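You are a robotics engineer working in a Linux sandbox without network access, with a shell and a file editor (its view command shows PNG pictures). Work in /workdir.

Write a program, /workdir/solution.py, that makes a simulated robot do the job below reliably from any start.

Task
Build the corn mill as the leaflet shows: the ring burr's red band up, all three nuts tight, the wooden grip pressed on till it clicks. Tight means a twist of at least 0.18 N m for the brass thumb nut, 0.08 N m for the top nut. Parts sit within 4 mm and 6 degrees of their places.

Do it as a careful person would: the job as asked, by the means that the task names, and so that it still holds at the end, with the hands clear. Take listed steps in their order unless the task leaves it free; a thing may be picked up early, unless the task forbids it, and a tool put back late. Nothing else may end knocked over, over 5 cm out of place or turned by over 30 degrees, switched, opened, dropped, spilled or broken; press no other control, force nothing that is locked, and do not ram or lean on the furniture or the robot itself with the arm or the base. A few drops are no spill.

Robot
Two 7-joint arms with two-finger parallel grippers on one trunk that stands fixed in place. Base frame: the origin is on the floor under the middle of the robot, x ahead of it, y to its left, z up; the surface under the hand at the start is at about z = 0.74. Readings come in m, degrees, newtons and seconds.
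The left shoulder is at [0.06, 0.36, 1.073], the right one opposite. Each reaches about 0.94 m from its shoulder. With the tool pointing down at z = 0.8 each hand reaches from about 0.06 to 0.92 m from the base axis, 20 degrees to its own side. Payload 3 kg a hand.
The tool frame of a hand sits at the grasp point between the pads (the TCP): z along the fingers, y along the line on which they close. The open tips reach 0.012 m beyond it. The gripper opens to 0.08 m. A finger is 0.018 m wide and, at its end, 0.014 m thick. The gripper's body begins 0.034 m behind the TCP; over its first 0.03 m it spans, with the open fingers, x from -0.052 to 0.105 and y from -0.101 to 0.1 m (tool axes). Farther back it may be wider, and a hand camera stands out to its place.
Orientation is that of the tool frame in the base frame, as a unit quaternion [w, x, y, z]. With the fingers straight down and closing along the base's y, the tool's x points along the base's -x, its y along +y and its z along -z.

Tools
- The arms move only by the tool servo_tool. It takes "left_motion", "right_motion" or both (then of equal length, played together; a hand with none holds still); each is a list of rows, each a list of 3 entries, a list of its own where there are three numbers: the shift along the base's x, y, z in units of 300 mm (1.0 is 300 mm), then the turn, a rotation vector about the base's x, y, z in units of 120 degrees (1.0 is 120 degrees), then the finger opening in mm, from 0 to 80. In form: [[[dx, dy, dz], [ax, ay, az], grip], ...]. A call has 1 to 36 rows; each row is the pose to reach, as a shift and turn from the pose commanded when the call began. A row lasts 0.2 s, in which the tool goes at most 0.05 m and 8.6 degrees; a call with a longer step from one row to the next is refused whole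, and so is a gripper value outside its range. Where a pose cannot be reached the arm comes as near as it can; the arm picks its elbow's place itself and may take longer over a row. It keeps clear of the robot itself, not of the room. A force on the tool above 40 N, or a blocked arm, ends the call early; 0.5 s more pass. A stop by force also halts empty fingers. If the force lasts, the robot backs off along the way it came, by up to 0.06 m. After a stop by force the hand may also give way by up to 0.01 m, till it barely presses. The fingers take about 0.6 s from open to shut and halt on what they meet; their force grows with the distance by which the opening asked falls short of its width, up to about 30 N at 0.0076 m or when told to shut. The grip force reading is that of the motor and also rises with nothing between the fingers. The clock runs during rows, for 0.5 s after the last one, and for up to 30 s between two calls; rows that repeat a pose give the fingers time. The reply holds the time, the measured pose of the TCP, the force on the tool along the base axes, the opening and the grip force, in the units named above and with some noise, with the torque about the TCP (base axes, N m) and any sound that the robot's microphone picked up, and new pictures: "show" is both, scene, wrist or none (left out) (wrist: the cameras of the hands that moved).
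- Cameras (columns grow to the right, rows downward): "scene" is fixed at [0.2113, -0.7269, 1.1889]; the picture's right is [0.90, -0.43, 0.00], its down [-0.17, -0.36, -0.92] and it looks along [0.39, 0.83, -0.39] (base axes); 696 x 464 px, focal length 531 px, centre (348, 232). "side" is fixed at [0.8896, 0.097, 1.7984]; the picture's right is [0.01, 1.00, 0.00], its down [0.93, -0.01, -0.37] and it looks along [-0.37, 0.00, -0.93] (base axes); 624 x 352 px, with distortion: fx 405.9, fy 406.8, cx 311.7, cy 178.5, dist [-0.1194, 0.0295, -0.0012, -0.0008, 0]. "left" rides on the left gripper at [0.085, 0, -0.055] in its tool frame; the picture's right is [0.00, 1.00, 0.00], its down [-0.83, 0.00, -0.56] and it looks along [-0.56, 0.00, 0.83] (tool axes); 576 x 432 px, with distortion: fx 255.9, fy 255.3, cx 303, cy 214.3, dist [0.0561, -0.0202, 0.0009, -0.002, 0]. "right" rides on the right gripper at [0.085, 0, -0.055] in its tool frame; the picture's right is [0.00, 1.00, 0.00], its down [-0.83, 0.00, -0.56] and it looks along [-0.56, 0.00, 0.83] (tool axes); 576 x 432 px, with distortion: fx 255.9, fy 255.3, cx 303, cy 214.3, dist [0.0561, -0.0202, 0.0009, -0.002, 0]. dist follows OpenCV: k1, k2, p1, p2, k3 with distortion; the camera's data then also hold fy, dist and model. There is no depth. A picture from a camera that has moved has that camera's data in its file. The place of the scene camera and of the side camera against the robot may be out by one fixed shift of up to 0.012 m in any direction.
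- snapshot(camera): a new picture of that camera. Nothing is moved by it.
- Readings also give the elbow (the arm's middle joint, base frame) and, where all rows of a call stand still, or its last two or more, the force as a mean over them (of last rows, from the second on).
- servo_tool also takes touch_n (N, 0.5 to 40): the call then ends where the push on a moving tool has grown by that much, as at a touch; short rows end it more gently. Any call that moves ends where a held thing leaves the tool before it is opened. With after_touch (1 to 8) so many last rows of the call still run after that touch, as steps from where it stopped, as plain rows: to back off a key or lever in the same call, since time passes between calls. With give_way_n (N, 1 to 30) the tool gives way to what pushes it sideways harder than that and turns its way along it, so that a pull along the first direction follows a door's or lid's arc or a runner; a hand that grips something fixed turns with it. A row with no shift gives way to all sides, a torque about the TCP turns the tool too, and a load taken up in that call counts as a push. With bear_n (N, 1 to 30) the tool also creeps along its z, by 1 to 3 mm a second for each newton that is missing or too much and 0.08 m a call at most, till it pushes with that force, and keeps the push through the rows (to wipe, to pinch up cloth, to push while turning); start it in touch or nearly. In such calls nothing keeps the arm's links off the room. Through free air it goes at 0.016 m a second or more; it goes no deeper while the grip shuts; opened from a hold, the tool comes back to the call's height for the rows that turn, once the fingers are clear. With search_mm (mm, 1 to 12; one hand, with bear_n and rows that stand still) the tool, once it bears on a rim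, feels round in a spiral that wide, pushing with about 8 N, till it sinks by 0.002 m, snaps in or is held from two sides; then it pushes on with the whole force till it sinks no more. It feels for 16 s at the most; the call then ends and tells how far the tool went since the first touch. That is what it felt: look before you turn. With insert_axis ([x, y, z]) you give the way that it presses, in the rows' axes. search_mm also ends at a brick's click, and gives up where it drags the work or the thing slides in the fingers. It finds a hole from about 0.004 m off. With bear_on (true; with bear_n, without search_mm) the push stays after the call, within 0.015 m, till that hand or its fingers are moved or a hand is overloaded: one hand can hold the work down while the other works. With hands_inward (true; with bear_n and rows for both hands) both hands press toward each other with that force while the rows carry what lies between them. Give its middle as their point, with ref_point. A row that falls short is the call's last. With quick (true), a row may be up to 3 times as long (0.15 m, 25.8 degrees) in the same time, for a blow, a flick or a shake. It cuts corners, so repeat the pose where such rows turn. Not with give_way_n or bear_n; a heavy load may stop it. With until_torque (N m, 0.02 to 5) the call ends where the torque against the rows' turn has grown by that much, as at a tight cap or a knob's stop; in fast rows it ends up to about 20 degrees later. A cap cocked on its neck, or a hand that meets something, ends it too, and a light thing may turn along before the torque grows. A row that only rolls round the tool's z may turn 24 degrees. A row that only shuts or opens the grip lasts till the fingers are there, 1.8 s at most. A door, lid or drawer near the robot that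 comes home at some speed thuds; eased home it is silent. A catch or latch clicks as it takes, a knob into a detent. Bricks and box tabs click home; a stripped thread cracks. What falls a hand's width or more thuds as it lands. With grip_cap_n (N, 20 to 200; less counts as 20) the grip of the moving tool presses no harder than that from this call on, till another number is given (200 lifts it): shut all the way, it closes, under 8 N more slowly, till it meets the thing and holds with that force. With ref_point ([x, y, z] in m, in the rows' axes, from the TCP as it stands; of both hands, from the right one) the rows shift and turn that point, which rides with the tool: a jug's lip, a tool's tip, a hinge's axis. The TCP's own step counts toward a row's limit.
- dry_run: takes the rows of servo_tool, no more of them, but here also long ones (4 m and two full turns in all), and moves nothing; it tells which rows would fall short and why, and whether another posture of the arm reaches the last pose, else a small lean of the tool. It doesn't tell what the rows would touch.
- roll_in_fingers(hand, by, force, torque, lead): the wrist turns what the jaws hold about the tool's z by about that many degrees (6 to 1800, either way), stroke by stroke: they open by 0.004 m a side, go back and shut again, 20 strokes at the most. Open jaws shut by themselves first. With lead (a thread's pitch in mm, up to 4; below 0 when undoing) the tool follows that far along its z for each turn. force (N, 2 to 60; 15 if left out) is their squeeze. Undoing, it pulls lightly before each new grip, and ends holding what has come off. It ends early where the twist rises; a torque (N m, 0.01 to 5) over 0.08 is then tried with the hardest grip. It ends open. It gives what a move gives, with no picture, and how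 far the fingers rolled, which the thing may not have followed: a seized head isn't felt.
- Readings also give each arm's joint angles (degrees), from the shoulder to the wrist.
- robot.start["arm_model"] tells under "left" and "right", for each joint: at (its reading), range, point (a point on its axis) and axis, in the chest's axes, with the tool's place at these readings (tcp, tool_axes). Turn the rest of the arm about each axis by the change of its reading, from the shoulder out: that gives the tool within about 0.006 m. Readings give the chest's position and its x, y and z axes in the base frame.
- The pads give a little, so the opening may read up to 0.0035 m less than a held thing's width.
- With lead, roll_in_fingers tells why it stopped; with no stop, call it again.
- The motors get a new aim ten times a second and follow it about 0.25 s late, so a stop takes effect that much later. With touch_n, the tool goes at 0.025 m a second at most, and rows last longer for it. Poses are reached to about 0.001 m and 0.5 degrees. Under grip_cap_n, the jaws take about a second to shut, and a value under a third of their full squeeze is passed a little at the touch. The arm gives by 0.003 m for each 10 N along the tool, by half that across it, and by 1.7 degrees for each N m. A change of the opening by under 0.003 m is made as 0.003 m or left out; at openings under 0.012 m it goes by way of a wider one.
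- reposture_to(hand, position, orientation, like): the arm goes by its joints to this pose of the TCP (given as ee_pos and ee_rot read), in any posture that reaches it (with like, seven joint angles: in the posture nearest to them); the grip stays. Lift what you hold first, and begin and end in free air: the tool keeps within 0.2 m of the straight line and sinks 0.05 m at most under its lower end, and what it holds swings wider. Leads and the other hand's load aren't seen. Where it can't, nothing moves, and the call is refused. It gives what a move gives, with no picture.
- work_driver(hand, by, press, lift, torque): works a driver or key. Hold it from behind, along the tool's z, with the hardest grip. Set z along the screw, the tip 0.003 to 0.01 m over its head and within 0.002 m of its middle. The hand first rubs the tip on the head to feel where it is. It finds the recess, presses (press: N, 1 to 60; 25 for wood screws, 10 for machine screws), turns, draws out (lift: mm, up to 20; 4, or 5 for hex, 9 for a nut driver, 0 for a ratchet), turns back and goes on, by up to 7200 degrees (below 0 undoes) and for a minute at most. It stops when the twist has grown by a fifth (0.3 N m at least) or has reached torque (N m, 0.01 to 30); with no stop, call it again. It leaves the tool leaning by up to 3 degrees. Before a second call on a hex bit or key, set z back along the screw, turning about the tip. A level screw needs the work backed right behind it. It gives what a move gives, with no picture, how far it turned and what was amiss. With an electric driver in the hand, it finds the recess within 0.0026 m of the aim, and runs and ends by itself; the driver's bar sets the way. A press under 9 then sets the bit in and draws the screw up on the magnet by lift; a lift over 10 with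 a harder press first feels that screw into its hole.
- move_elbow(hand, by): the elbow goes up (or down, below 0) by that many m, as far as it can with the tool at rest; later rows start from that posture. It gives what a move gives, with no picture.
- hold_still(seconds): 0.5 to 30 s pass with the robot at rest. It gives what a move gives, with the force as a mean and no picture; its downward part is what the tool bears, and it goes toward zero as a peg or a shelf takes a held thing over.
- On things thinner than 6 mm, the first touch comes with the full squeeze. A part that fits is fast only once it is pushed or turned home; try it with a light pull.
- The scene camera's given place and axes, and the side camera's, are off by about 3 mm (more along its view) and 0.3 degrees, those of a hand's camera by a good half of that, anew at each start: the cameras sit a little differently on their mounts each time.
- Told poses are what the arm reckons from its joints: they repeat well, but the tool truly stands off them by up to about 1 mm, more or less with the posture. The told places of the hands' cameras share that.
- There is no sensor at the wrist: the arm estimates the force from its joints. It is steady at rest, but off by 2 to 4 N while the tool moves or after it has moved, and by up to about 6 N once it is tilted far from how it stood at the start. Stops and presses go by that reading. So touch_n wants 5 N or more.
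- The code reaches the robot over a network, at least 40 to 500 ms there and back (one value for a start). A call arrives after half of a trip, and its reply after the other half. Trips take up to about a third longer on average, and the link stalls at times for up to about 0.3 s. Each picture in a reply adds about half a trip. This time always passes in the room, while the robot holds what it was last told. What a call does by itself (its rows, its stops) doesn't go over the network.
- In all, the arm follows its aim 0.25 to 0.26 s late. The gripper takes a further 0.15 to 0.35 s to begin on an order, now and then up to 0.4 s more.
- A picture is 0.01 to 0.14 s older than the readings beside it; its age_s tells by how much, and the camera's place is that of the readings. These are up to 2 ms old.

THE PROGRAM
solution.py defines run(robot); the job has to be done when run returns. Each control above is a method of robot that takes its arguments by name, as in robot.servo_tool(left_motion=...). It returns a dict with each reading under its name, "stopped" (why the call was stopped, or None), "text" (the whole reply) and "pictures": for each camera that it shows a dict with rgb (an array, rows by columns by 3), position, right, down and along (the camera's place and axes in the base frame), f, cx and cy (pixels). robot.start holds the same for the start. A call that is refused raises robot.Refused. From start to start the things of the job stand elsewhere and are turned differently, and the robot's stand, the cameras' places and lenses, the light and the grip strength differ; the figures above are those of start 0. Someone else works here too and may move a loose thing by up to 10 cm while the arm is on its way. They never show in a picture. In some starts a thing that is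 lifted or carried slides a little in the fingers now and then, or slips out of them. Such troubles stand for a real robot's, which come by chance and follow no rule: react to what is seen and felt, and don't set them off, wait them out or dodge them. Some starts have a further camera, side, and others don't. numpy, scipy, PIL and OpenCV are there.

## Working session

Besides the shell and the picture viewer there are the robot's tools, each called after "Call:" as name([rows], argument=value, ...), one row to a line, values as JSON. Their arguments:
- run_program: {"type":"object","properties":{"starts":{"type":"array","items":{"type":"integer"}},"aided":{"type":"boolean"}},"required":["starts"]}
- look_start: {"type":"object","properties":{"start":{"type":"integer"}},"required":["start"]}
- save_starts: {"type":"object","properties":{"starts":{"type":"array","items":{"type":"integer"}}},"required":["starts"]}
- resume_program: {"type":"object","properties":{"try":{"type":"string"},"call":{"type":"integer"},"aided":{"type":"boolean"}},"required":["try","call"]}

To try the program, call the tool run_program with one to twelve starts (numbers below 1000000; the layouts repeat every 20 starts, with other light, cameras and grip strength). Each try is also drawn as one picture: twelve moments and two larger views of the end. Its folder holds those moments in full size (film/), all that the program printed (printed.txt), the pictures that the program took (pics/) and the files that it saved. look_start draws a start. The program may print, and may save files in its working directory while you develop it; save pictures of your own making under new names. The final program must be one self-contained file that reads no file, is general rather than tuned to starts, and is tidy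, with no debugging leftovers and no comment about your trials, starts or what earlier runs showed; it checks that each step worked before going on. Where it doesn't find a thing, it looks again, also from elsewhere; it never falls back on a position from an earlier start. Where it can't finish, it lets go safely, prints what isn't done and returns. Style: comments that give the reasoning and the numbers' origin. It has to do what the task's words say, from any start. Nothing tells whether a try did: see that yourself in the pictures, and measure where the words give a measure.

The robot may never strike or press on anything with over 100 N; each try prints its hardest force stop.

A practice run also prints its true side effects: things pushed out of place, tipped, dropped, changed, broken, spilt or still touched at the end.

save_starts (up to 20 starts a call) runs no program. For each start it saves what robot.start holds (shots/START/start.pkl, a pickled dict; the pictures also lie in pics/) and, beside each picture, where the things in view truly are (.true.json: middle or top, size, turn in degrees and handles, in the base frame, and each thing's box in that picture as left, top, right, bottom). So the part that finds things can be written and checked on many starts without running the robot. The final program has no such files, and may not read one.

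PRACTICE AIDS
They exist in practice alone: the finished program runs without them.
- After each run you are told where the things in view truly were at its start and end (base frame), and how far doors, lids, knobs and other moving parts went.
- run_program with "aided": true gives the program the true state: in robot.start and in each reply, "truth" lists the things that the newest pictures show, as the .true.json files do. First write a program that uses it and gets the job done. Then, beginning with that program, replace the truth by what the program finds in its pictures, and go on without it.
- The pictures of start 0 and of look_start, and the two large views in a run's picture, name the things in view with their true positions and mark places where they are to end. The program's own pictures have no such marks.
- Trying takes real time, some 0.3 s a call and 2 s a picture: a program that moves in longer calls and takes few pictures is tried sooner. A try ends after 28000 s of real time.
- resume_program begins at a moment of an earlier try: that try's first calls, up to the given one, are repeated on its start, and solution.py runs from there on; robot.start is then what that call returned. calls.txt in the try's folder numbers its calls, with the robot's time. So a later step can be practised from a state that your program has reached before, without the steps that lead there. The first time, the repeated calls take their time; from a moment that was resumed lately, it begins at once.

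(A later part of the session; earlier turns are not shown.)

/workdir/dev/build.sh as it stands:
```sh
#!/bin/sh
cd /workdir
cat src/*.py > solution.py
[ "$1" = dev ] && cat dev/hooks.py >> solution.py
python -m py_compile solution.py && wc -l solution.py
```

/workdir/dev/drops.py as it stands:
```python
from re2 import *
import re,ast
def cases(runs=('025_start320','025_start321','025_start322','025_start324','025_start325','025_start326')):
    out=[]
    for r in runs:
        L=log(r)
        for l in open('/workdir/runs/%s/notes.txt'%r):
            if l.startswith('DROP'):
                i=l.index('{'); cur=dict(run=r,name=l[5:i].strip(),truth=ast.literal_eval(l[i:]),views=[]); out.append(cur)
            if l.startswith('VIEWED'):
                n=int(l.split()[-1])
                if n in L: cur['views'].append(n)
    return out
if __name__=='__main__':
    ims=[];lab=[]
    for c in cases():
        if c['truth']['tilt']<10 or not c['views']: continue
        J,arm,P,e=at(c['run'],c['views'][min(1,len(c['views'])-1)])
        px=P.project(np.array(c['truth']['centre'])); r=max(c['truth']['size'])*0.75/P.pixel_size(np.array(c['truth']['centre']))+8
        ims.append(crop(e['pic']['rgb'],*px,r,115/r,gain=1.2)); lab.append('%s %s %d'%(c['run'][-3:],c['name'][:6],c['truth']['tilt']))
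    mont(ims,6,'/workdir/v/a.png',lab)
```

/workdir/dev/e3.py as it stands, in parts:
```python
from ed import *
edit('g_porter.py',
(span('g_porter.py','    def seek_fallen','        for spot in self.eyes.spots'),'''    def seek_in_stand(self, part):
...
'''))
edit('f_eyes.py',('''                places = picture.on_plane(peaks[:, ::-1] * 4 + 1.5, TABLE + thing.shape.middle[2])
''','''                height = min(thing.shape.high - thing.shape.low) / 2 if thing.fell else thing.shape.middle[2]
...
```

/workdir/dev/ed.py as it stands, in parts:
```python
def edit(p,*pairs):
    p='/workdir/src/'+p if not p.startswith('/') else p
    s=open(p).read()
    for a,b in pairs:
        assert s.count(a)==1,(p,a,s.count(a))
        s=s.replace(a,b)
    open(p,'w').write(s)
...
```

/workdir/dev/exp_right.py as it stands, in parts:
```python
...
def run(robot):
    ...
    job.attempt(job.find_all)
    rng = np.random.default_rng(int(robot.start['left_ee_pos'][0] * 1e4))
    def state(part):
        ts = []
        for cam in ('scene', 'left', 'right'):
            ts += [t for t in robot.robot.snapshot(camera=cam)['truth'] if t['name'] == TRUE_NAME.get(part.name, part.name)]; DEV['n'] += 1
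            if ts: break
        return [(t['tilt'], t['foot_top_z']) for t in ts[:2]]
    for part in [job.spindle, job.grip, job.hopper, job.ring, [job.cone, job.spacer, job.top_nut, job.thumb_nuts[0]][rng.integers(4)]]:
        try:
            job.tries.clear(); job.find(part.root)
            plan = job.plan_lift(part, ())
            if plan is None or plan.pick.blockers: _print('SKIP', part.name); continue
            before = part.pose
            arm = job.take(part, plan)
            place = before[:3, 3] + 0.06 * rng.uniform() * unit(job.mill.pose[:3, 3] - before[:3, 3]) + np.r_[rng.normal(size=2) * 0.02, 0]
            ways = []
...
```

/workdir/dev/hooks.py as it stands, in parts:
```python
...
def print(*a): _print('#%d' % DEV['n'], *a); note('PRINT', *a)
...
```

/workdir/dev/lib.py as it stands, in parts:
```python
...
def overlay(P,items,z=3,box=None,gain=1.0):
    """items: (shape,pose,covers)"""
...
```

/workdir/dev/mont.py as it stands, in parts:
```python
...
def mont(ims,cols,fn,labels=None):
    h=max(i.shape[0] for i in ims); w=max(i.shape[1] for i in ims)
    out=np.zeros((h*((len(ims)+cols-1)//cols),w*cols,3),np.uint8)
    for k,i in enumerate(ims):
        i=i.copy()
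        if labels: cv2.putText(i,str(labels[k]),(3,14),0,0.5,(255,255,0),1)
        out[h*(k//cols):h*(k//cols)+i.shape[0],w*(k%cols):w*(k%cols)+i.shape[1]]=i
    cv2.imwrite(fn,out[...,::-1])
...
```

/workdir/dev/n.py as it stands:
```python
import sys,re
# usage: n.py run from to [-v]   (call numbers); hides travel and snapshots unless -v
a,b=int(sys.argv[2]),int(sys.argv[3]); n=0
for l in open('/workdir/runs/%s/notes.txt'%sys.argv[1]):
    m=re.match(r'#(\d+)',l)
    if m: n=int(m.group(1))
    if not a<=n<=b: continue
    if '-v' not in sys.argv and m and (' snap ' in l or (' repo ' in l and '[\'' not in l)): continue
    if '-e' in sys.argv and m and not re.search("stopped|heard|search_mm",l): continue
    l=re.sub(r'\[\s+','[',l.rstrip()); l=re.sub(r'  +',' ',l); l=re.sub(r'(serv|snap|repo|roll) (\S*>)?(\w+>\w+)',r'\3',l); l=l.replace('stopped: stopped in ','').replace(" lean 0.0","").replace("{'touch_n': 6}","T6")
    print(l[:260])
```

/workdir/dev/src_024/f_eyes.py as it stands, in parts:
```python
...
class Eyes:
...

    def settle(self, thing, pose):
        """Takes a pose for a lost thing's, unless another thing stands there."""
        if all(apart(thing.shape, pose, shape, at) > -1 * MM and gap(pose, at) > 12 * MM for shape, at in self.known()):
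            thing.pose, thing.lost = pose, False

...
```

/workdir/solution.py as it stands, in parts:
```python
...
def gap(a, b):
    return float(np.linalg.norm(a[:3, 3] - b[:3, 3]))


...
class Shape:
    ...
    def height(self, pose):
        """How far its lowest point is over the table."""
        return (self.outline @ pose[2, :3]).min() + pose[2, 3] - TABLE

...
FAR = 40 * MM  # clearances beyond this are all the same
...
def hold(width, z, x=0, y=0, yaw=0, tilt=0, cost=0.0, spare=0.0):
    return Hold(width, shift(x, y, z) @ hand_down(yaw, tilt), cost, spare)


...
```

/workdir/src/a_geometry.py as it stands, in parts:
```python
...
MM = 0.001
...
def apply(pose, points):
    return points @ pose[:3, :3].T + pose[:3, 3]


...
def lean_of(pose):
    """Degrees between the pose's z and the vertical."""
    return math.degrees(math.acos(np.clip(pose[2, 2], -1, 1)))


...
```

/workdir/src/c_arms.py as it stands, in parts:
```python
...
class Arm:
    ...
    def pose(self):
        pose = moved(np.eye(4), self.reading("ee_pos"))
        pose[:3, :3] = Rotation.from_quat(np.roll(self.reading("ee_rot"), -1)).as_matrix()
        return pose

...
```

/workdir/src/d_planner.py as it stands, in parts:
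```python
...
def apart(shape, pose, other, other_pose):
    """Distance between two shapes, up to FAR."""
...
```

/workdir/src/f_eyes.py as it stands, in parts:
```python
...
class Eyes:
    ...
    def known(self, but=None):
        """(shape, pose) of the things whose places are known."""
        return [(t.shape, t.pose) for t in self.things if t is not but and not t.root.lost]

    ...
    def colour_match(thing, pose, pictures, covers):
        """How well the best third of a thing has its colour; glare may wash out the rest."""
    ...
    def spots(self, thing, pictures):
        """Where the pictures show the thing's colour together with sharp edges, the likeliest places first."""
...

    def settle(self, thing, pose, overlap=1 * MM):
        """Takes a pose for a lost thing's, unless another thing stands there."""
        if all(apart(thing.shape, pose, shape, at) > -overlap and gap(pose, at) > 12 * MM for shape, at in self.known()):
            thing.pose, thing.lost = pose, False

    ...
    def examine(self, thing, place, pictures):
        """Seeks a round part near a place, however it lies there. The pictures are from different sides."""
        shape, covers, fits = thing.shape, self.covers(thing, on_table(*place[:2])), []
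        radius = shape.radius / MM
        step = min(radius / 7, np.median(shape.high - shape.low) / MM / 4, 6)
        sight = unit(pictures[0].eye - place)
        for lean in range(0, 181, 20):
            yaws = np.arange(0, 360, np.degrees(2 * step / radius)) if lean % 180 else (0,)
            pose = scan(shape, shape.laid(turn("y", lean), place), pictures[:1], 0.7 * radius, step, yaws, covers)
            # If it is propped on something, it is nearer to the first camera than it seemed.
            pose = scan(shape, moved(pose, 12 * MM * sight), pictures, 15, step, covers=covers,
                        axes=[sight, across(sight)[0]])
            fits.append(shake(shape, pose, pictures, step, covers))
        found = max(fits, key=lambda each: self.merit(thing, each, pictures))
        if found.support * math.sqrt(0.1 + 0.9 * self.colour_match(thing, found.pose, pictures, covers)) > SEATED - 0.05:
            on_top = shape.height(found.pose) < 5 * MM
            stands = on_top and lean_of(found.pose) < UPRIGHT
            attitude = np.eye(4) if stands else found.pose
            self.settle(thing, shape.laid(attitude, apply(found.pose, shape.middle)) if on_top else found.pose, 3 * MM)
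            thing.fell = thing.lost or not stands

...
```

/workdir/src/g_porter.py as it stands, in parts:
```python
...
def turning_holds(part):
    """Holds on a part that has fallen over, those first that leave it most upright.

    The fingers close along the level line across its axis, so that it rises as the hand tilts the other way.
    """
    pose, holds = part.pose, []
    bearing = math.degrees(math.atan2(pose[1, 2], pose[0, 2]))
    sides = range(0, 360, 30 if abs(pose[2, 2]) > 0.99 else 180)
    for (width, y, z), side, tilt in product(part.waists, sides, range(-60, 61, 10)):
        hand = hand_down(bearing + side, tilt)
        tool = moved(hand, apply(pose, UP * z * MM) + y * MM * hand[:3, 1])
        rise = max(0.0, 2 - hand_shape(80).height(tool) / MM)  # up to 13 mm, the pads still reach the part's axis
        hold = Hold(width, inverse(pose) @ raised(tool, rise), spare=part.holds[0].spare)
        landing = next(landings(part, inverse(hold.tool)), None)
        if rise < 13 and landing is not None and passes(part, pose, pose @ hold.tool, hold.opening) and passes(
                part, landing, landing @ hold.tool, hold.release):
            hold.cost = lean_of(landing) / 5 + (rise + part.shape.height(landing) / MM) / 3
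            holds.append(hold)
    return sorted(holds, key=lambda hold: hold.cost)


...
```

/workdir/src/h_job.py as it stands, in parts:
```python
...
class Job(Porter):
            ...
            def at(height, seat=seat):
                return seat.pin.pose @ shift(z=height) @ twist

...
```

```bash
cd /workdir/dev && cat > t_exam2.py <<'E'
from drops import *
import sys
ims=[]
for c in cases():
    if (c['run'][-3:],c['name']) not in [('320','spindle'),('324','spindle'),('324','hopper'),('325','spindle')]: continue
    J,arm,P0,e=at(c['run'],c['views'][0]); pics=[at(c['run'],n)[2] for n in c['views'][1:]]
    cen=np.array(c['truth']['centre'])
    for t in J.things: t.fell=False
    thing=min((t for t in J.things if t.name==c['name']),key=lambda t:np.linalg.norm(t.pose[:3,3]-cen))
    if thing.tint is None: thing.tint=(0.03,-0.04)
    thing.fell=thing.lost=True
    sp=J.eyes.spots(thing,[P0]); F=[]
    m=J.eyes.merit
    J.eyes.merit=lambda t,f,p:(F.append((m(t,f,p),f)),F[-1][0])[1]
    J.eyes.examine(thing,sp[0],pics+[P0]); F.sort(key=lambda x:-x[0]); f=F[0][1]
    print(c['run'],c['name'],['%.0f:%.2f/%.2f/%d'%(lean_of(g.pose),a,g.support,g.points) for a,g in F[:4]],'err',((apply(f.pose,thing.shape.middle)-cen)/MM).round(1),'col %.2f'%J.eyes.colour_match(thing,f.pose,pics,[]),
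      [(t.name,round(apart(thing.shape,f.pose,t.shape,t.pose)/MM,1)) for t in J.things if t is not thing and apart(thing.shape,f.pose,t.shape,t.pose)<5*MM])
    ims+=[overlay(P,[(thing.shape,f.pose,[])],z=400) for P in pics]
mont(ims,4,'/workdir/v/a.png')
E
python t_exam2.py
```

```text
025_start320 spindle ['82:0.53/0.53/399', '97:0.42/0.42/423', '95:0.40/0.40/284', '76:0.35/0.46/242'] err [-0.2 -0.4  0.8] col 0.96 [('mill body', np.float64(3.6)), ('peg block', np.float64(-10.1))]
025_start324 spindle ['100:0.45/0.45/460', '104:0.41/0.43/474', '158:0.18/0.18/437', '74:0.17/0.37/471'] err [ 1.7 -2.8 -2.7] col 0.79 [('peg block', np.float64(-4.3))]
025_start324 hopper ['65:0.63/0.63/1070', '65:0.63/0.63/1068', '9:0.27/0.21/1344', '11:0.27/0.21/1354'] err [-0.3 -1.5 -0.2] col 0.79 [('spindle', np.float64(-4.6)), ('cone burr', np.float64(3.9))]
025_start325 spindle ['80:0.50/0.50/524', '91:0.49/0.49/351', '70:0.45/0.53/256', '113:0.35/0.35/395'] err [ 1.7 -0.5  1.7] col 0.92 [('drawer', np.float64(4.0)), ('peg block', np.float64(-2.6))]
```

View /workdir/v/a.png

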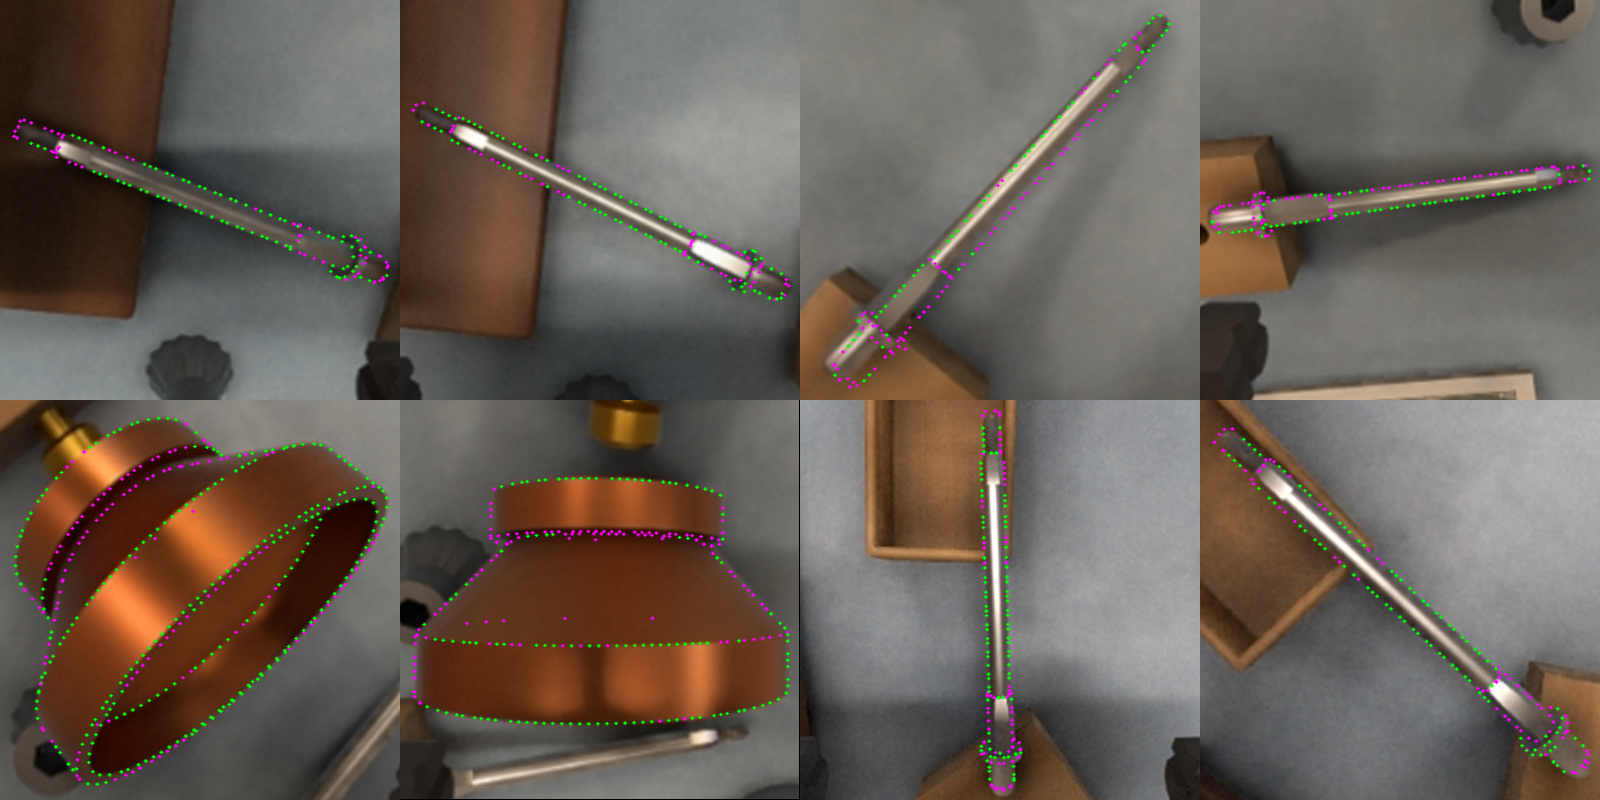

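```bash
cd /workdir/dev && cat > e4.py <<'E'
from ed import *
edit('f_eyes.py',('''    def settle(self, thing, pose, overlap=1 * MM):''','''    def settle(self, thing, pose):'''),
('''        if all(apart(thing.shape, pose, shape, at) > -overlap and gap(pose, at) > 12 * MM for shape, at in self.known()):''',
'''        overlap = FAR if thing.fell else 1 * MM  # what fell may have pushed its neighbours away
        if all(apart(thing.shape, pose, shape, at) > -overlap and gap(pose, at) > 12 * MM for shape, at in self.known()):'''),
(' if on_top else found.pose, 3 * MM)',' if on_top else found.pose)'))
edit('g_porter.py',('''            hold.cost = lean_of(landing) / 5 + (rise + part.shape.height(landing) / MM) / 3
''','''            tilted = 2 + 2 * (landing @ hold.tool)[2, 2]  # 0 for a hand that ends upright, 2 for a level one
            hold.cost = lean_of(landing) / 5 + (rise + part.shape.height(landing) / MM) / 3 + tilted
'''))
E
python e4.py && cd .. && dev/build.sh dev && cat dev/exp_right.py >> solution.py
```

```text
2420 solution.py
```

Call:
run_program(starts=[330,331], aided=true)

```text
start 330: the program crashed; ended at 259 s after 107 calls; force stops 0; side effects: none; picture: runs/026_start330/film.png
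truly, at the start (base frame, m): mill body middle [0.417, -0.025, 0.82], turned 116.0 degrees; meal drawer middle [0.302, 0.19, 0.758], turned -92.0 degrees; spindle middle [0.513, 0.154, 0.818], turned -76.0 degrees; cone burr middle [0.469, 0.368, 0.754], turned -165.0 degrees; ring burr middle [0.574, 0.271, 0.754], turned 4.0 degrees; copper hopper middle [0.306, 0.328, 0.765], turned 74.0 degrees; bridge middle [0.553, -0.379, 0.746], turned 18.0 degrees; spacer middle [0.507, -0.246, 0.75], turned 84.0 degrees; crank middle [0.548, -0.255, 0.751], turned -90.0 degrees; brass thumb nut middle [0.248, -0.02, 0.747], turned -97.0 degrees; brass thumb nut middle [0.413, -0.199, 0.747], turned -179.0 degrees; top nut middle [0.287, -0.287, 0.75], turned 78.0 degrees; wooden grip middle [0.333, -0.21, 0.756], turned 129.0 degrees; peg block middle [0.513, 0.154, 0.75], turned -76.0 degrees; mill leaflet middle [0.742, -0.109, 0.873], turned -90.0 degrees
truly, at the end (base frame, m): mill body middle [0.417, -0.025, 0.82], turned 116.0 degrees; meal drawer middle [0.302, 0.19, 0.758], turned -92.0 degrees; spindle middle [0.416, 0.092, 0.746], turned 122.0 degrees; cone burr middle [0.469, 0.368, 0.754], turned -165.0 degrees; ring burr middle [0.574, 0.271, 0.754], turned 4.0 degrees; copper hopper middle [0.306, 0.328, 0.765], turned 74.0 degrees; bridge middle [0.553, -0.379, 0.746], turned 18.0 degrees; spacer middle [0.507, -0.246, 0.75], turned 84.0 degrees; crank middle [0.548, -0.255, 0.751], turned -90.0 degrees; brass thumb nut middle [0.248, -0.02, 0.747], turned -97.0 degrees; brass thumb nut middle [0.413, -0.199, 0.747], turned -179.0 degrees; top nut middle [0.287, -0.287, 0.75], turned 78.0 degrees; wooden grip middle [0.303, -0.18, 0.754], turned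 -98.0 degrees; peg block middle [0.513, 0.154, 0.75], turned -76.0 degrees; mill leaflet middle [0.742, -0.109, 0.873], turned -90.0 degrees
DROP spindle [(92, [0.732, 0.76])] #34
#63 Trouble: no hand gets at the spindle.
#64 Trouble: no hand gets at the spindle.
#65 Trouble: no hand gets at the spindle.
#66 Trouble: no hand gets at the spindle.
#66 Trouble: no hand gets at the spindle.
#66 Trouble: no hand gets at the spindle.
#66 Trouble: no hand gets at the spindle.
#66 Trouble: no hand gets at the spindle.
  END spindle [(92, [0.732, 0.76])] #67
DROP grip [(88, [0.733, 0.774])] #90
Traceback (most recent call last):
  File "solution.py", line 2463, in run
    job.attempt(stand)
    ~~~~~~~~~~~^^^^^^^
  File "solution.py", line 2266, in attempt
    step()
    ~~~~^^
  File "solution.py", line 2461, in stand
    job.set_aside(part)
    ~~~~~~~~~~~~~^^^^^^
  File "solution.py", line 1830, in set_aside
    self.put_down(self.take(part, plan), keep_clear)
                  ~~~~~~~~~^^^^^^^^^^^^
  File "solution.py", line 1754, in take
    arm = self.pinch(part, plan)
  File "solution.py", line 1743, in pinch
    self.surround(part, plan)
    ~~~~~~~~~~~~~^^^^^^^^^^^^
  File "solution.py", line 2395, in logged
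    note('  PLAN', part.name, plan.pick.arm.side, 'hold', (part.holds + part.slides if type(part.holds) is type(part.slides) else [*part.holds, *part.slides]).index(plan.hold), 'cost %.1f' % plan.cost)
                                                          ~~~~~~~~~~~~~~~~~~~~~~~~~~~~~~~~~~~~~~~~~~~~~~~~~~~~~~~~~~~~~~~~~~~~~~~~~~~~~~~~~~~~~~~~~~~~~~~~~~~~~~~~~~^^^^^^^^^^^
ValueError: Hold(width=26.8, tool=array([[ 0.0,  0.2,  1.0, -0.0],
       [ 0.0, -1.0,  0.2, -0.0],
       [ 1.0, -0.0, -0.0,  0.0],
       [ 0.0,  0.0,  0.0,  1.0]]), cost=np.float64(7.220197325370122), spare=0.0) is not in list

start 331: the program crashed; ended at 364 s after 152 calls; force stops 0; side effects: none; picture: runs/026_start331/film.png
truly, at the start (base frame, m): mill body middle [0.491, -0.052, 0.82], turned -103.0 degrees; meal drawer middle [0.273, 0.079, 0.758], turned 140.0 degrees; spindle middle [0.448, 0.144, 0.818], turned -109.0 degrees; cone burr middle [0.705, 0.122, 0.754], turned -143.0 degrees; ring burr middle [0.475, 0.254, 0.754], turned 152.0 degrees; copper hopper middle [0.359, 0.285, 0.765], turned -108.0 degrees; bridge middle [0.491, -0.332, 0.746], turned -53.0 degrees; spacer middle [0.379, -0.198, 0.75], turned 70.0 degrees; crank middle [0.272, -0.136, 0.751], turned -5.0 degrees; brass thumb nut middle [0.302, -0.199, 0.747], turned -6.0 degrees; brass thumb nut middle [0.309, -0.382, 0.747], turned -84.0 degrees; top nut middle [0.391, -0.311, 0.75], turned -176.0 degrees; wooden grip middle [0.305, -0.439, 0.756], turned 155.0 degrees; mill leaflet middle [0.753, -0.156, 0.873], turned -87.0 degrees; peg block middle [0.448, 0.144, 0.75], turned -109.0 degrees
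truly, at the end (base frame, m): mill body middle [0.491, -0.052, 0.82], turned -103.0 degrees; meal drawer middle [0.273, 0.079, 0.758], turned 140.0 degrees; spindle middle [0.546, 0.068, 0.752], turned -162.0 degrees; ring burr middle [0.475, 0.254, 0.754], turned 152.0 degrees; copper hopper middle [0.359, 0.285, 0.765], turned -108.0 degrees; bridge middle [0.491, -0.332, 0.746], turned -53.0 degrees; spacer middle [0.379, -0.198, 0.75], turned 70.0 degrees; crank middle [0.272, -0.136, 0.751], turned -5.0 degrees; brass thumb nut middle [0.302, -0.199, 0.747], turned -6.0 degrees; brass thumb nut middle [0.309, -0.381, 0.747], turned -84.0 degrees; top nut middle [0.391, -0.311, 0.75], turned -176.0 degrees; wooden grip middle [0.292, -0.407, 0.754], turned -12.0 degrees
DROP spindle [(86, [0.737, 0.766])] #34
#104 Trouble: no hand gets at the spindle.
#105 Trouble: no hand gets at the spindle.
#106 Trouble: no hand gets at the spindle.
#107 Trouble: no hand gets at the spindle.
#108 Trouble: no hand gets at the spindle.
#108 Trouble: no hand gets at the spindle.
#108 Trouble: no hand gets at the spindle.
#108 Trouble: no hand gets at the spindle.
  END spindle [(86, [0.737, 0.766])] #109
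DROP grip [(88, [0.735, 0.772])] #132
Traceback (most recent call last):
  File "solution.py", line 2463, in run
    job.attempt(stand)
    ~~~~~~~~~~~^^^^^^^
  File "solution.py", line 2266, in attempt
    step()
    ~~~~^^
  File "solution.py", line 2461, in stand
    job.set_aside(part)
    ~~~~~~~~~~~~~^^^^^^
  File "solution.py", line 1830, in set_aside
    self.put_down(self.take(part, plan), keep_clear)
                  ~~~~~~~~~^^^^^^^^^^^^
  File "solution.py", line 1754, in take
    arm = self.pinch(part, plan)
  File "solution.py", line 1743, in pinch
    self.surround(part, plan)
    ~~~~~~~~~~~~~^^^^^^^^^^^^
  File "solution.py", line 2395, in logged
    note('  PLAN', part.name, plan.pick.arm.side, 'hold', (part.holds + part.slides if type(part.holds) is type(part.slides) else [*part.holds, *part.slides]).index(plan.hold), 'cost %.1f' % plan.cost)
                                                          ~~~~~~~~~~~~~~~~~~~~~~~~~~~~~~~~~~~~~~~~~~~~~~~~~~~~~~~~~~~~~~~~~~~~~~~~~~~~~~~~~~~~~~~~~~~~~~~~~~~~~~~~~~^^^^^^^^^^^
ValueError: Hold(width=26.8, tool=array([[-0.8, -0.1,  0.6, -0.0],
       [-0.0,  1.0,  0.0, -0.0],
       [-0.6,  0.0, -0.8,  0.0],
       [ 0.0,  0.0,  0.0,  1.0]]), cost=np.float64(5.229391683802019), spare=0.0) is not in list
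```

```bash
cd /workdir && sed -i "s/'hold', (part.holds + part.slides.*index(plan.hold), 'cost/'hold', ([*part.holds, *part.slides, plan.hold]).index(plan.hold), 'cost/" dev/hooks.py && grep -n "PLAN" dev/hooks.py; python dev/n.py 026_start330 33 110 -v | grep -vE "^#" | cut -c1-330;  python dev/n.py 026_start331 33 160 -v | grep -vE "^#" | cut -c1-330
```

```text
107:    note('  PLAN', part.name, plan.pick.arm.side, 'hold', ([*part.holds, *part.slides, plan.hold]).index(plan.hold), 'cost %.1f' % plan.cost)
==== DROP spindle
 confirm peg block [119.9 -188.8 0.0] yaw -102.2 ERR[0.4 0.8 0.0] dyaw 0.2 sup 0.71/99 (0.6s)
 measure_pin spindle [119.9 -188.8 6.0] yaw -102.2 ERR[12.7 -113.6 14.0]!! dyaw 12.2 truetilt 92 trueyaw 122.0 sup 0.14/90 (0.0s)
 search spindle LOST [114.2 -170.0 0.0] yaw 104.7 ERR[7.0 -94.8 8.0]!! dyaw 9.1 truetilt 92 trueyaw 122.0
 search took 0s
 examine [414.6 122.6 748.0] spindle [115.9 -145.9 7.1] yaw 58.0 lean 86.8 ERR[-1.0 0.1 -52.4]!! dyaw -7.6 truetilt 92 trueyaw 122.0 fell True ['0.27/367', '0.24/301', '0.20/294', '0.36/384', '0.39/378', '0.38/360', '0.26/382', '0.19/351', '0.17/348', '0.19/34
PRINT Trouble: no hand gets at the spindle.
PRINT Trouble: no hand gets at the spindle.
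PRINT Trouble: no hand gets at the spindle.
PRINT Trouble: no hand gets at the spindle.
PRINT Trouble: no hand gets at the spindle.
PRINT Trouble: no hand gets at the spindle.
PRINT Trouble: no hand gets at the spindle.
PRINT Trouble: no hand gets at the spindle.
 PLAN grip left hold 0 cost 0.1
 confirm grip [-127.2 133.5 0.0] yaw -116.4 ERR[-0.9 0.0 0.0] sup 0.58/121 (0.7s)
 confirm thumb nut [-152.3 56.7 0.0] yaw -116.4 ERR[-0.2 -0.3 0.0] trueyaw -179.0 sup 0.73/61 (0.1s)
 confirm spacer [-237.1 -6.7 0.0] yaw -116.4 ERR[-1.0 -0.4 0.0] sup 0.82/52 (0.1s)
 confirm top nut [-175.8 210.0 0.0] yaw -116.4 ERR[-1.0 1.0 0.0] trueyaw 78.0 sup 0.73/125 (0.1s)
 confirm grip [-127.1 133.6 0.0] yaw -116.4 ERR[-0.8 0.1 0.0] sup 0.55/140 0.55/140 (1.0s)
 confirm thumb nut [-152.3 56.8 0.0] yaw -116.4 ERR[-0.2 -0.2 0.0] trueyaw -179.0 sup 0.68/70 (0.1s)
 confirm spacer [-236.7 -6.7 0.0] yaw -116.4 ERR[-0.7 -0.4 0.0] sup 0.72/59 (0.0s)
 confirm top nut [-175.8 210.0 0.0] yaw -116.4 ERR[-1.0 1.0 0.0] trueyaw 78.0 sup 0.66/150 (0.1s)
REFUSED reposture_to left start>travel>reposture it found no way there; nothing moved
==== DROP grip
 search grip LOST [-124.0 97.2 0.0] yaw 55.6 ERR[-37.9 -49.8 7.0]!! truetilt 88
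 search took 0s
 examine [305.2 -175.2 754.0] grip [-76.1 160.9 12.9] yaw 156.3 lean 87.8 ERR[0.5 0.5 4.0]!! truetilt 88 fell True ['0.35/236', '0.34/248', '0.34/240', '0.39/186', '0.56/176', '0.57/177', '0.43/182', '0.45/179', '0.32/193', '0.27/217'] (5s)
==== DROP spindle
 confirm peg block [-182.3 -107.5 0.0] yaw 173.7 ERR[-1.5 1.5 0.0] dyaw -0.4 sup 0.84/103 (0.8s)
 measure_pin spindle [-182.3 -107.5 6.0] yaw 173.7 ERR[-53.3 -111.2 9.0]!! dyaw -7.4 truetilt 86 trueyaw -162.0 sup 0.12/95 (0.1s)
 search spindle LOST [-187.6 -70.0 0.0] yaw 47.7 ERR[-58.6 -73.7 3.0]!! dyaw -13.4 truetilt 86 trueyaw -162.0
 search took 0s
 examine [537.6 80.9 748.0] spindle LOST [-187.6 -70.0 0.0] yaw 47.7 ERR[-58.6 -73.7 3.0]!! dyaw -13.4 truetilt 86 trueyaw -162.0 fell True ['0.23/339', '0.21/324', '0.25/291', '0.35/305', '0.31/358', '0.34/350', '0.26/323', '0.21/318', '0.12/442', '0.23/386']
 examine [362.3 104.9 748.0] spindle LOST [-187.6 -70.0 0.0] yaw 47.7 ERR[-58.6 -73.7 3.0]!! dyaw -13.4 truetilt 86 trueyaw -162.0 fell True ['0.13/452', '0.16/463', '0.10/481', '0.22/457', '0.11/270', '0.05/156', '0.15/286', '0.17/260', '0.14/424', '0.11/370'
 examine [314.8 -81.5 748.0] spindle LOST [-187.6 -70.0 0.0] yaw 47.7 ERR[-58.6 -73.7 3.0]!! dyaw -13.4 truetilt 86 trueyaw -162.0 fell True ['0.11/213', '0.07/233', '0.13/337', '0.21/277', '0.10/129', '0.12/209', '0.13/413', '0.13/236', '0.20/186', '0.16/309'
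 examine [634.6 -36.2 748.0] spindle [10.5 154.2 14.7] yaw 102.8 lean 91.5 ERR[70.6 131.7 -55.6]!! dyaw 11.7 truetilt 86 trueyaw -162.0 fell True ['0.17/165', '0.13/347', '0.27/243', '0.29/167', '0.48/198', '0.47/193', '0.36/195', '0.19/308', '0.16/357', '0.21
PRINT Trouble: no hand gets at the spindle.
PRINT Trouble: no hand gets at the spindle.
PRINT Trouble: no hand gets at the spindle.
PRINT Trouble: no hand gets at the spindle.
PRINT Trouble: no hand gets at the spindle.
PRINT Trouble: no hand gets at the spindle.
PRINT Trouble: no hand gets at the spindle.
PRINT Trouble: no hand gets at the spindle.
 PLAN grip right hold 3 cost 5.1
 confirm grip [419.6 -115.9 0.0] yaw 88.1 ERR[0.2 0.3 0.0] sup 0.54/134 0.54/134 (0.4s)
 confirm thumb nut [362.6 -124.9 0.0] yaw 103.1 ERR[-0.4 0.2 0.0] trueyaw -84.0 sup 0.73/71 (0.1s)
 confirm top nut [274.9 -60.6 0.0] yaw 103.1 ERR[-0.3 0.8 0.0] trueyaw -176.0 sup 0.79/100 (0.1s)
 confirm grip [419.8 -115.9 0.0] yaw 88.1 ERR[0.4 0.2 0.0] sup 0.55/167 0.55/167 (0.4s)
 confirm thumb nut [362.7 -125.0 0.0] yaw 103.1 ERR[-0.2 0.1 0.0] trueyaw -84.0 sup 0.78/81 (0.1s)
==== DROP grip
 search grip LOST [409.5 -133.5 0.0] yaw -1.9 ERR[18.4 2.5 5.0]!! truetilt 88
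 search took 0s
 examine [291.5 -409.3 754.0] grip [406.3 -136.7 17.3] yaw 18.7 lean 99.1 ERR[-1.2 0.0 3.2]!! truetilt 88 fell True ['0.41/143', '0.32/229', '0.34/227', '0.29/271', '0.52/179', '0.53/162', '0.46/155', '0.35/238', '0.40/187', '0.45/184'] (5s)
```

View /workdir/runs/026_start330/film.png

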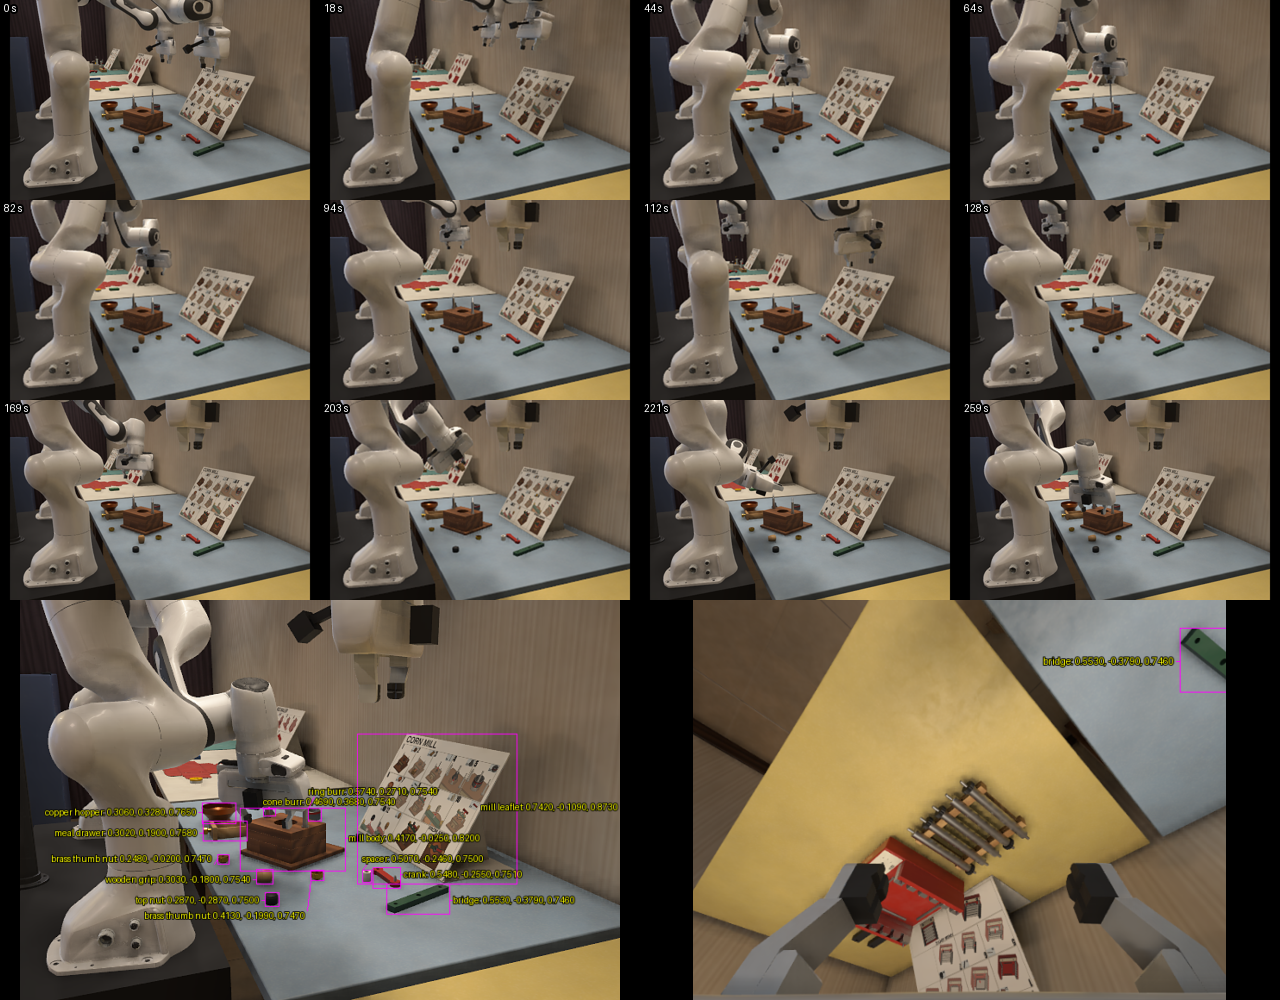

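```bash
cd /workdir && sed -i 's/for part in \[job.spindle, job.grip/for part in [job.grip/' dev/exp_right.py && dev/build.sh dev && cat dev/exp_right.py >> solution.py
```

```text
2420 solution.py
```

Call:
run_program(starts=[330,331,332,333], aided=true)

```text
start 330: the program ran to its end; ended at 665 s after 294 calls; force stops 0; side effects: none; picture: runs/027_start330/film.png
truly, at the start (base frame, m): mill body middle [0.417, -0.025, 0.82], turned 116.0 degrees; meal drawer middle [0.302, 0.19, 0.758], turned -92.0 degrees; spindle middle [0.513, 0.154, 0.818], turned -76.0 degrees; cone burr middle [0.469, 0.368, 0.754], turned -165.0 degrees; ring burr middle [0.574, 0.271, 0.754], turned 4.0 degrees; copper hopper middle [0.306, 0.328, 0.765], turned 74.0 degrees; bridge middle [0.553, -0.379, 0.746], turned 18.0 degrees; spacer middle [0.507, -0.246, 0.75], turned 84.0 degrees; crank middle [0.548, -0.255, 0.751], turned -90.0 degrees; brass thumb nut middle [0.248, -0.02, 0.747], turned -97.0 degrees; brass thumb nut middle [0.413, -0.199, 0.747], turned -179.0 degrees; top nut middle [0.287, -0.287, 0.75], turned 78.0 degrees; wooden grip middle [0.333, -0.21, 0.756], turned 129.0 degrees; peg block middle [0.513, 0.154, 0.75], turned -76.0 degrees; mill leaflet middle [0.742, -0.109, 0.873], turned -90.0 degrees
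truly, at the end (base frame, m): mill body middle [0.417, -0.025, 0.82], turned 116.0 degrees; meal drawer middle [0.294, 0.174, 0.758], turned -77.0 degrees; spindle middle [0.513, 0.154, 0.818], turned -76.0 degrees; cone burr middle [0.494, 0.337, 0.754], turned -90.0 degrees; ring burr middle [0.59, 0.293, 0.754], turned 28.0 degrees; copper hopper middle [0.285, 0.256, 0.765], turned -142.0 degrees; bridge middle [0.553, -0.379, 0.746], turned 18.0 degrees; spacer middle [0.507, -0.246, 0.75], turned 84.0 degrees; crank middle [0.548, -0.255, 0.751], turned -90.0 degrees; brass thumb nut middle [0.248, -0.02, 0.747], turned -97.0 degrees; brass thumb nut middle [0.413, -0.199, 0.747], turned -179.0 degrees; top nut middle [0.287, -0.287, 0.75], turned 78.0 degrees; wooden grip middle [0.4, -0.32, 0.756], turned -12.0 degrees
DROP grip [(180, [0.74, 0.773])] #37
  stands after 2
  END grip [(0, [0.74, 0.773])] #136
DROP hopper [(0, [0.74, 0.791])] #156
  stands after 0
  END hopper [(0, [0.74, 0.791])] #174
DROP ring burr [(0, [0.74, 0.768])] #195
  stands after 0
  END ring burr [(0, [0.74, 0.768])] #211
DROP cone burr [(109, [0.725, 0.782])] #230
  stands after 1
  END cone burr [(0, [0.74, 0.769])] #291

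start 331: the program ran to its end; ended at 636 s after 308 calls; force stops 0; side effects: none; picture: runs/027_start331/film.png
truly, at the start (base frame, m): mill body middle [0.491, -0.052, 0.82], turned -103.0 degrees; meal drawer middle [0.273, 0.079, 0.758], turned 140.0 degrees; spindle middle [0.448, 0.144, 0.818], turned -109.0 degrees; cone burr middle [0.705, 0.122, 0.754], turned -143.0 degrees; ring burr middle [0.475, 0.254, 0.754], turned 152.0 degrees; copper hopper middle [0.359, 0.285, 0.765], turned -108.0 degrees; bridge middle [0.491, -0.332, 0.746], turned -53.0 degrees; spacer middle [0.379, -0.198, 0.75], turned 70.0 degrees; crank middle [0.272, -0.136, 0.751], turned -5.0 degrees; brass thumb nut middle [0.302, -0.199, 0.747], turned -6.0 degrees; brass thumb nut middle [0.309, -0.382, 0.747], turned -84.0 degrees; top nut middle [0.391, -0.311, 0.75], turned -176.0 degrees; wooden grip middle [0.305, -0.439, 0.756], turned 155.0 degrees; mill leaflet middle [0.753, -0.156, 0.873], turned -87.0 degrees; peg block middle [0.448, 0.144, 0.75], turned -109.0 degrees
truly, at the end (base frame, m): mill body middle [0.491, -0.052, 0.82], turned -103.0 degrees; meal drawer middle [0.273, 0.079, 0.758], turned 140.0 degrees; spindle middle [0.448, 0.144, 0.818], turned -109.0 degrees; cone burr middle [0.655, 0.178, 0.754], turned 30.0 degrees; ring burr middle [0.509, 0.19, 0.754], turned -154.0 degrees; copper hopper middle [0.384, 0.263, 0.765], turned 133.0 degrees; bridge middle [0.491, -0.332, 0.746], turned -53.0 degrees; spacer middle [0.379, -0.198, 0.75], turned 70.0 degrees; crank middle [0.272, -0.136, 0.751], turned -5.0 degrees; brass thumb nut middle [0.302, -0.199, 0.747], turned -6.0 degrees; brass thumb nut middle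 [0.309, -0.383, 0.747], turned -82.0 degrees; top nut middle [0.391, -0.311, 0.75], turned -176.0 degrees; wooden grip middle [0.559, -0.258, 0.756], turned 107.0 degrees; mustard powder tin middle [0.338, 0.87, 0.749], turned -90.0 degrees
DROP grip [(86, [0.751, 0.786])] #37
  stands after 2
  END grip [(0, [0.74, 0.773])] #135
DROP hopper [(0, [0.74, 0.791])] #156
  stands after 0
  END hopper [(0, [0.74, 0.791])] #178
DROP ring burr [(0, [0.74, 0.768])] #199
  stands after 0
  END ring burr [(0, [0.74, 0.768])] #220
DROP cone burr [(109, [0.732, 0.776])] #240
  stands after 1
  END cone burr [(0, [0.74, 0.769])] #304

start 332: the program ran to its end; ended at 344 s after 152 calls; force stops 0; side effects: none; picture: runs/027_start332/film.png
truly, at the start (base frame, m): mill body middle [0.501, -0.036, 0.82], turned -91.0 degrees; meal drawer middle [0.391, 0.174, 0.758], turned 159.0 degrees; spindle middle [0.582, 0.152, 0.818], turned -71.0 degrees; cone burr middle [0.666, -0.131, 0.754], turned -53.0 degrees; ring burr middle [0.634, 0.296, 0.754], turned 62.0 degrees; copper hopper middle [0.411, 0.373, 0.765], turned 141.0 degrees; bridge middle [0.588, -0.421, 0.746], turned -159.0 degrees; spacer middle [0.565, 0.087, 0.75], turned -96.0 degrees; crank middle [0.666, -0.281, 0.751], turned -92.0 degrees; brass thumb nut middle [0.373, 0.069, 0.747], turned -74.0 degrees; brass thumb nut middle [0.356, -0.284, 0.747], turned -163.0 degrees; top nut middle [0.385, -0.237, 0.75], turned 87.0 degrees; wooden grip middle [0.676, -0.193, 0.756], turned 69.0 degrees; peg block middle [0.582, 0.152, 0.75], turned -71.0 degrees; mill leaflet middle [0.831, -0.109, 0.873], turned -96.0 degrees
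truly, at the end (base frame, m): mill body middle [0.501, -0.036, 0.82], turned -91.0 degrees; meal drawer middle [0.391, 0.174, 0.758], turned 159.0 degrees; spindle middle [0.582, 0.152, 0.818], turned -71.0 degrees; cone burr middle [0.579, -0.173, 0.754], turned -54.0 degrees; ring burr middle [0.607, 0.26, 0.754], turned 99.0 degrees; copper hopper middle [0.331, 0.35, 0.765], turned 111.0 degrees; bridge middle [0.588, -0.421, 0.746], turned -159.0 degrees; spacer middle [0.565, 0.087, 0.75], turned -96.0 degrees; crank middle [0.666, -0.281, 0.751], turned -92.0 degrees; brass thumb nut middle [0.373, 0.069, 0.747], turned -74.0 degrees; brass thumb nut middle [0.356, -0.284, 0.747], turned -163.0 degrees; top nut middle [0.385, -0.237, 0.75], turned 87.0 degrees; wooden grip middle [0.633, -0.244, 0.756], turned -31.0 degrees
DROP grip [(0, [0.74, 0.773])] #41
  stands after 0
  END grip [(0, [0.74, 0.773])] #61
DROP hopper [(0, [0.74, 0.791])] #82
  stands after 0
  END hopper [(0, [0.74, 0.791])] #100
DROP ring burr [(0, [0.74, 0.768])] #122
  stands after 0
  END ring burr [(0, [0.74, 0.768])] #142
trouble cone burr the cone burr isn't where it was

start 333: the program ran to its end; ended at 539 s after 247 calls; force stops 0; side effects: none; picture: runs/027_start333/film.png
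truly, at the start (base frame, m): mill body middle [0.529, -0.036, 0.82], turned -108.0 degrees; meal drawer middle [0.518, 0.176, 0.758], turned -68.0 degrees; spindle middle [0.682, 0.155, 0.818], turned -113.0 degrees; cone burr middle [0.7, 0.072, 0.754], turned -159.0 degrees; ring burr middle [0.738, 0.256, 0.754], turned -87.0 degrees; copper hopper middle [0.549, 0.311, 0.765], turned -73.0 degrees; bridge middle [0.71, -0.065, 0.746], turned 69.0 degrees; spacer middle [0.606, -0.185, 0.75], turned 77.0 degrees; crank middle [0.589, -0.309, 0.751], turned -117.0 degrees; brass thumb nut middle [0.415, -0.292, 0.747], turned -21.0 degrees; brass thumb nut middle [0.543, -0.185, 0.747], turned 136.0 degrees; top nut middle [0.457, -0.189, 0.75], turned -147.0 degrees; wooden grip middle [0.604, -0.407, 0.756], turned -65.0 degrees
truly, at the end (base frame, m): mill body middle [0.529, -0.036, 0.82], turned -108.0 degrees; meal drawer middle [0.512, 0.163, 0.758], turned -81.0 degrees; spindle middle [0.668, 0.141, 0.818], turned -120.0 degrees; cone burr middle [0.689, 0.062, 0.754], turned -163.0 degrees; ring burr middle [0.729, 0.081, 0.754], turned -91.0 degrees; copper hopper middle [0.519, 0.38, 0.765], turned 110.0 degrees; bridge middle [0.71, -0.065, 0.746], turned 69.0 degrees; spacer middle [0.623, -0.156, 0.749], turned 112.0 degrees; crank middle [0.589, -0.309, 0.751], turned -117.0 degrees; brass thumb nut middle [0.415, -0.292, 0.747], turned -21.0 degrees; brass thumb nut middle [0.543, -0.185, 0.747], turned 136.0 degrees; top nut middle [0.457, -0.189, 0.75], turned -147.0 degrees; wooden grip middle [0.521, -0.461, 0.756], turned -34.0 degrees
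DROP grip [(88, [0.734, 0.774])] #41
  stands after 1
  END grip [(0, [0.74, 0.773])] #81
DROP hopper [(76, [0.864, 1.007])] #102
  stands after 1
  END hopper [(0, [0.74, 0.791])] #145
trouble ring burr the ring burr slipped out of the fingers
DROP spacer [(90, [0.736, 0.761])] #183
#217 Trouble: no hand gets at the spacer.
#236 Trouble: no hand gets at the spacer.
#237 Trouble: no hand gets at the spacer.
#238 Trouble: no hand gets at the spacer.
#239 Trouble: no hand gets at the spacer.
#240 Trouble: no hand gets at the spacer.
#241 Trouble: no hand gets at the spacer.
#242 Trouble: no hand gets at the spacer.
  END spacer [(90, [0.736, 0.761])] #243
```

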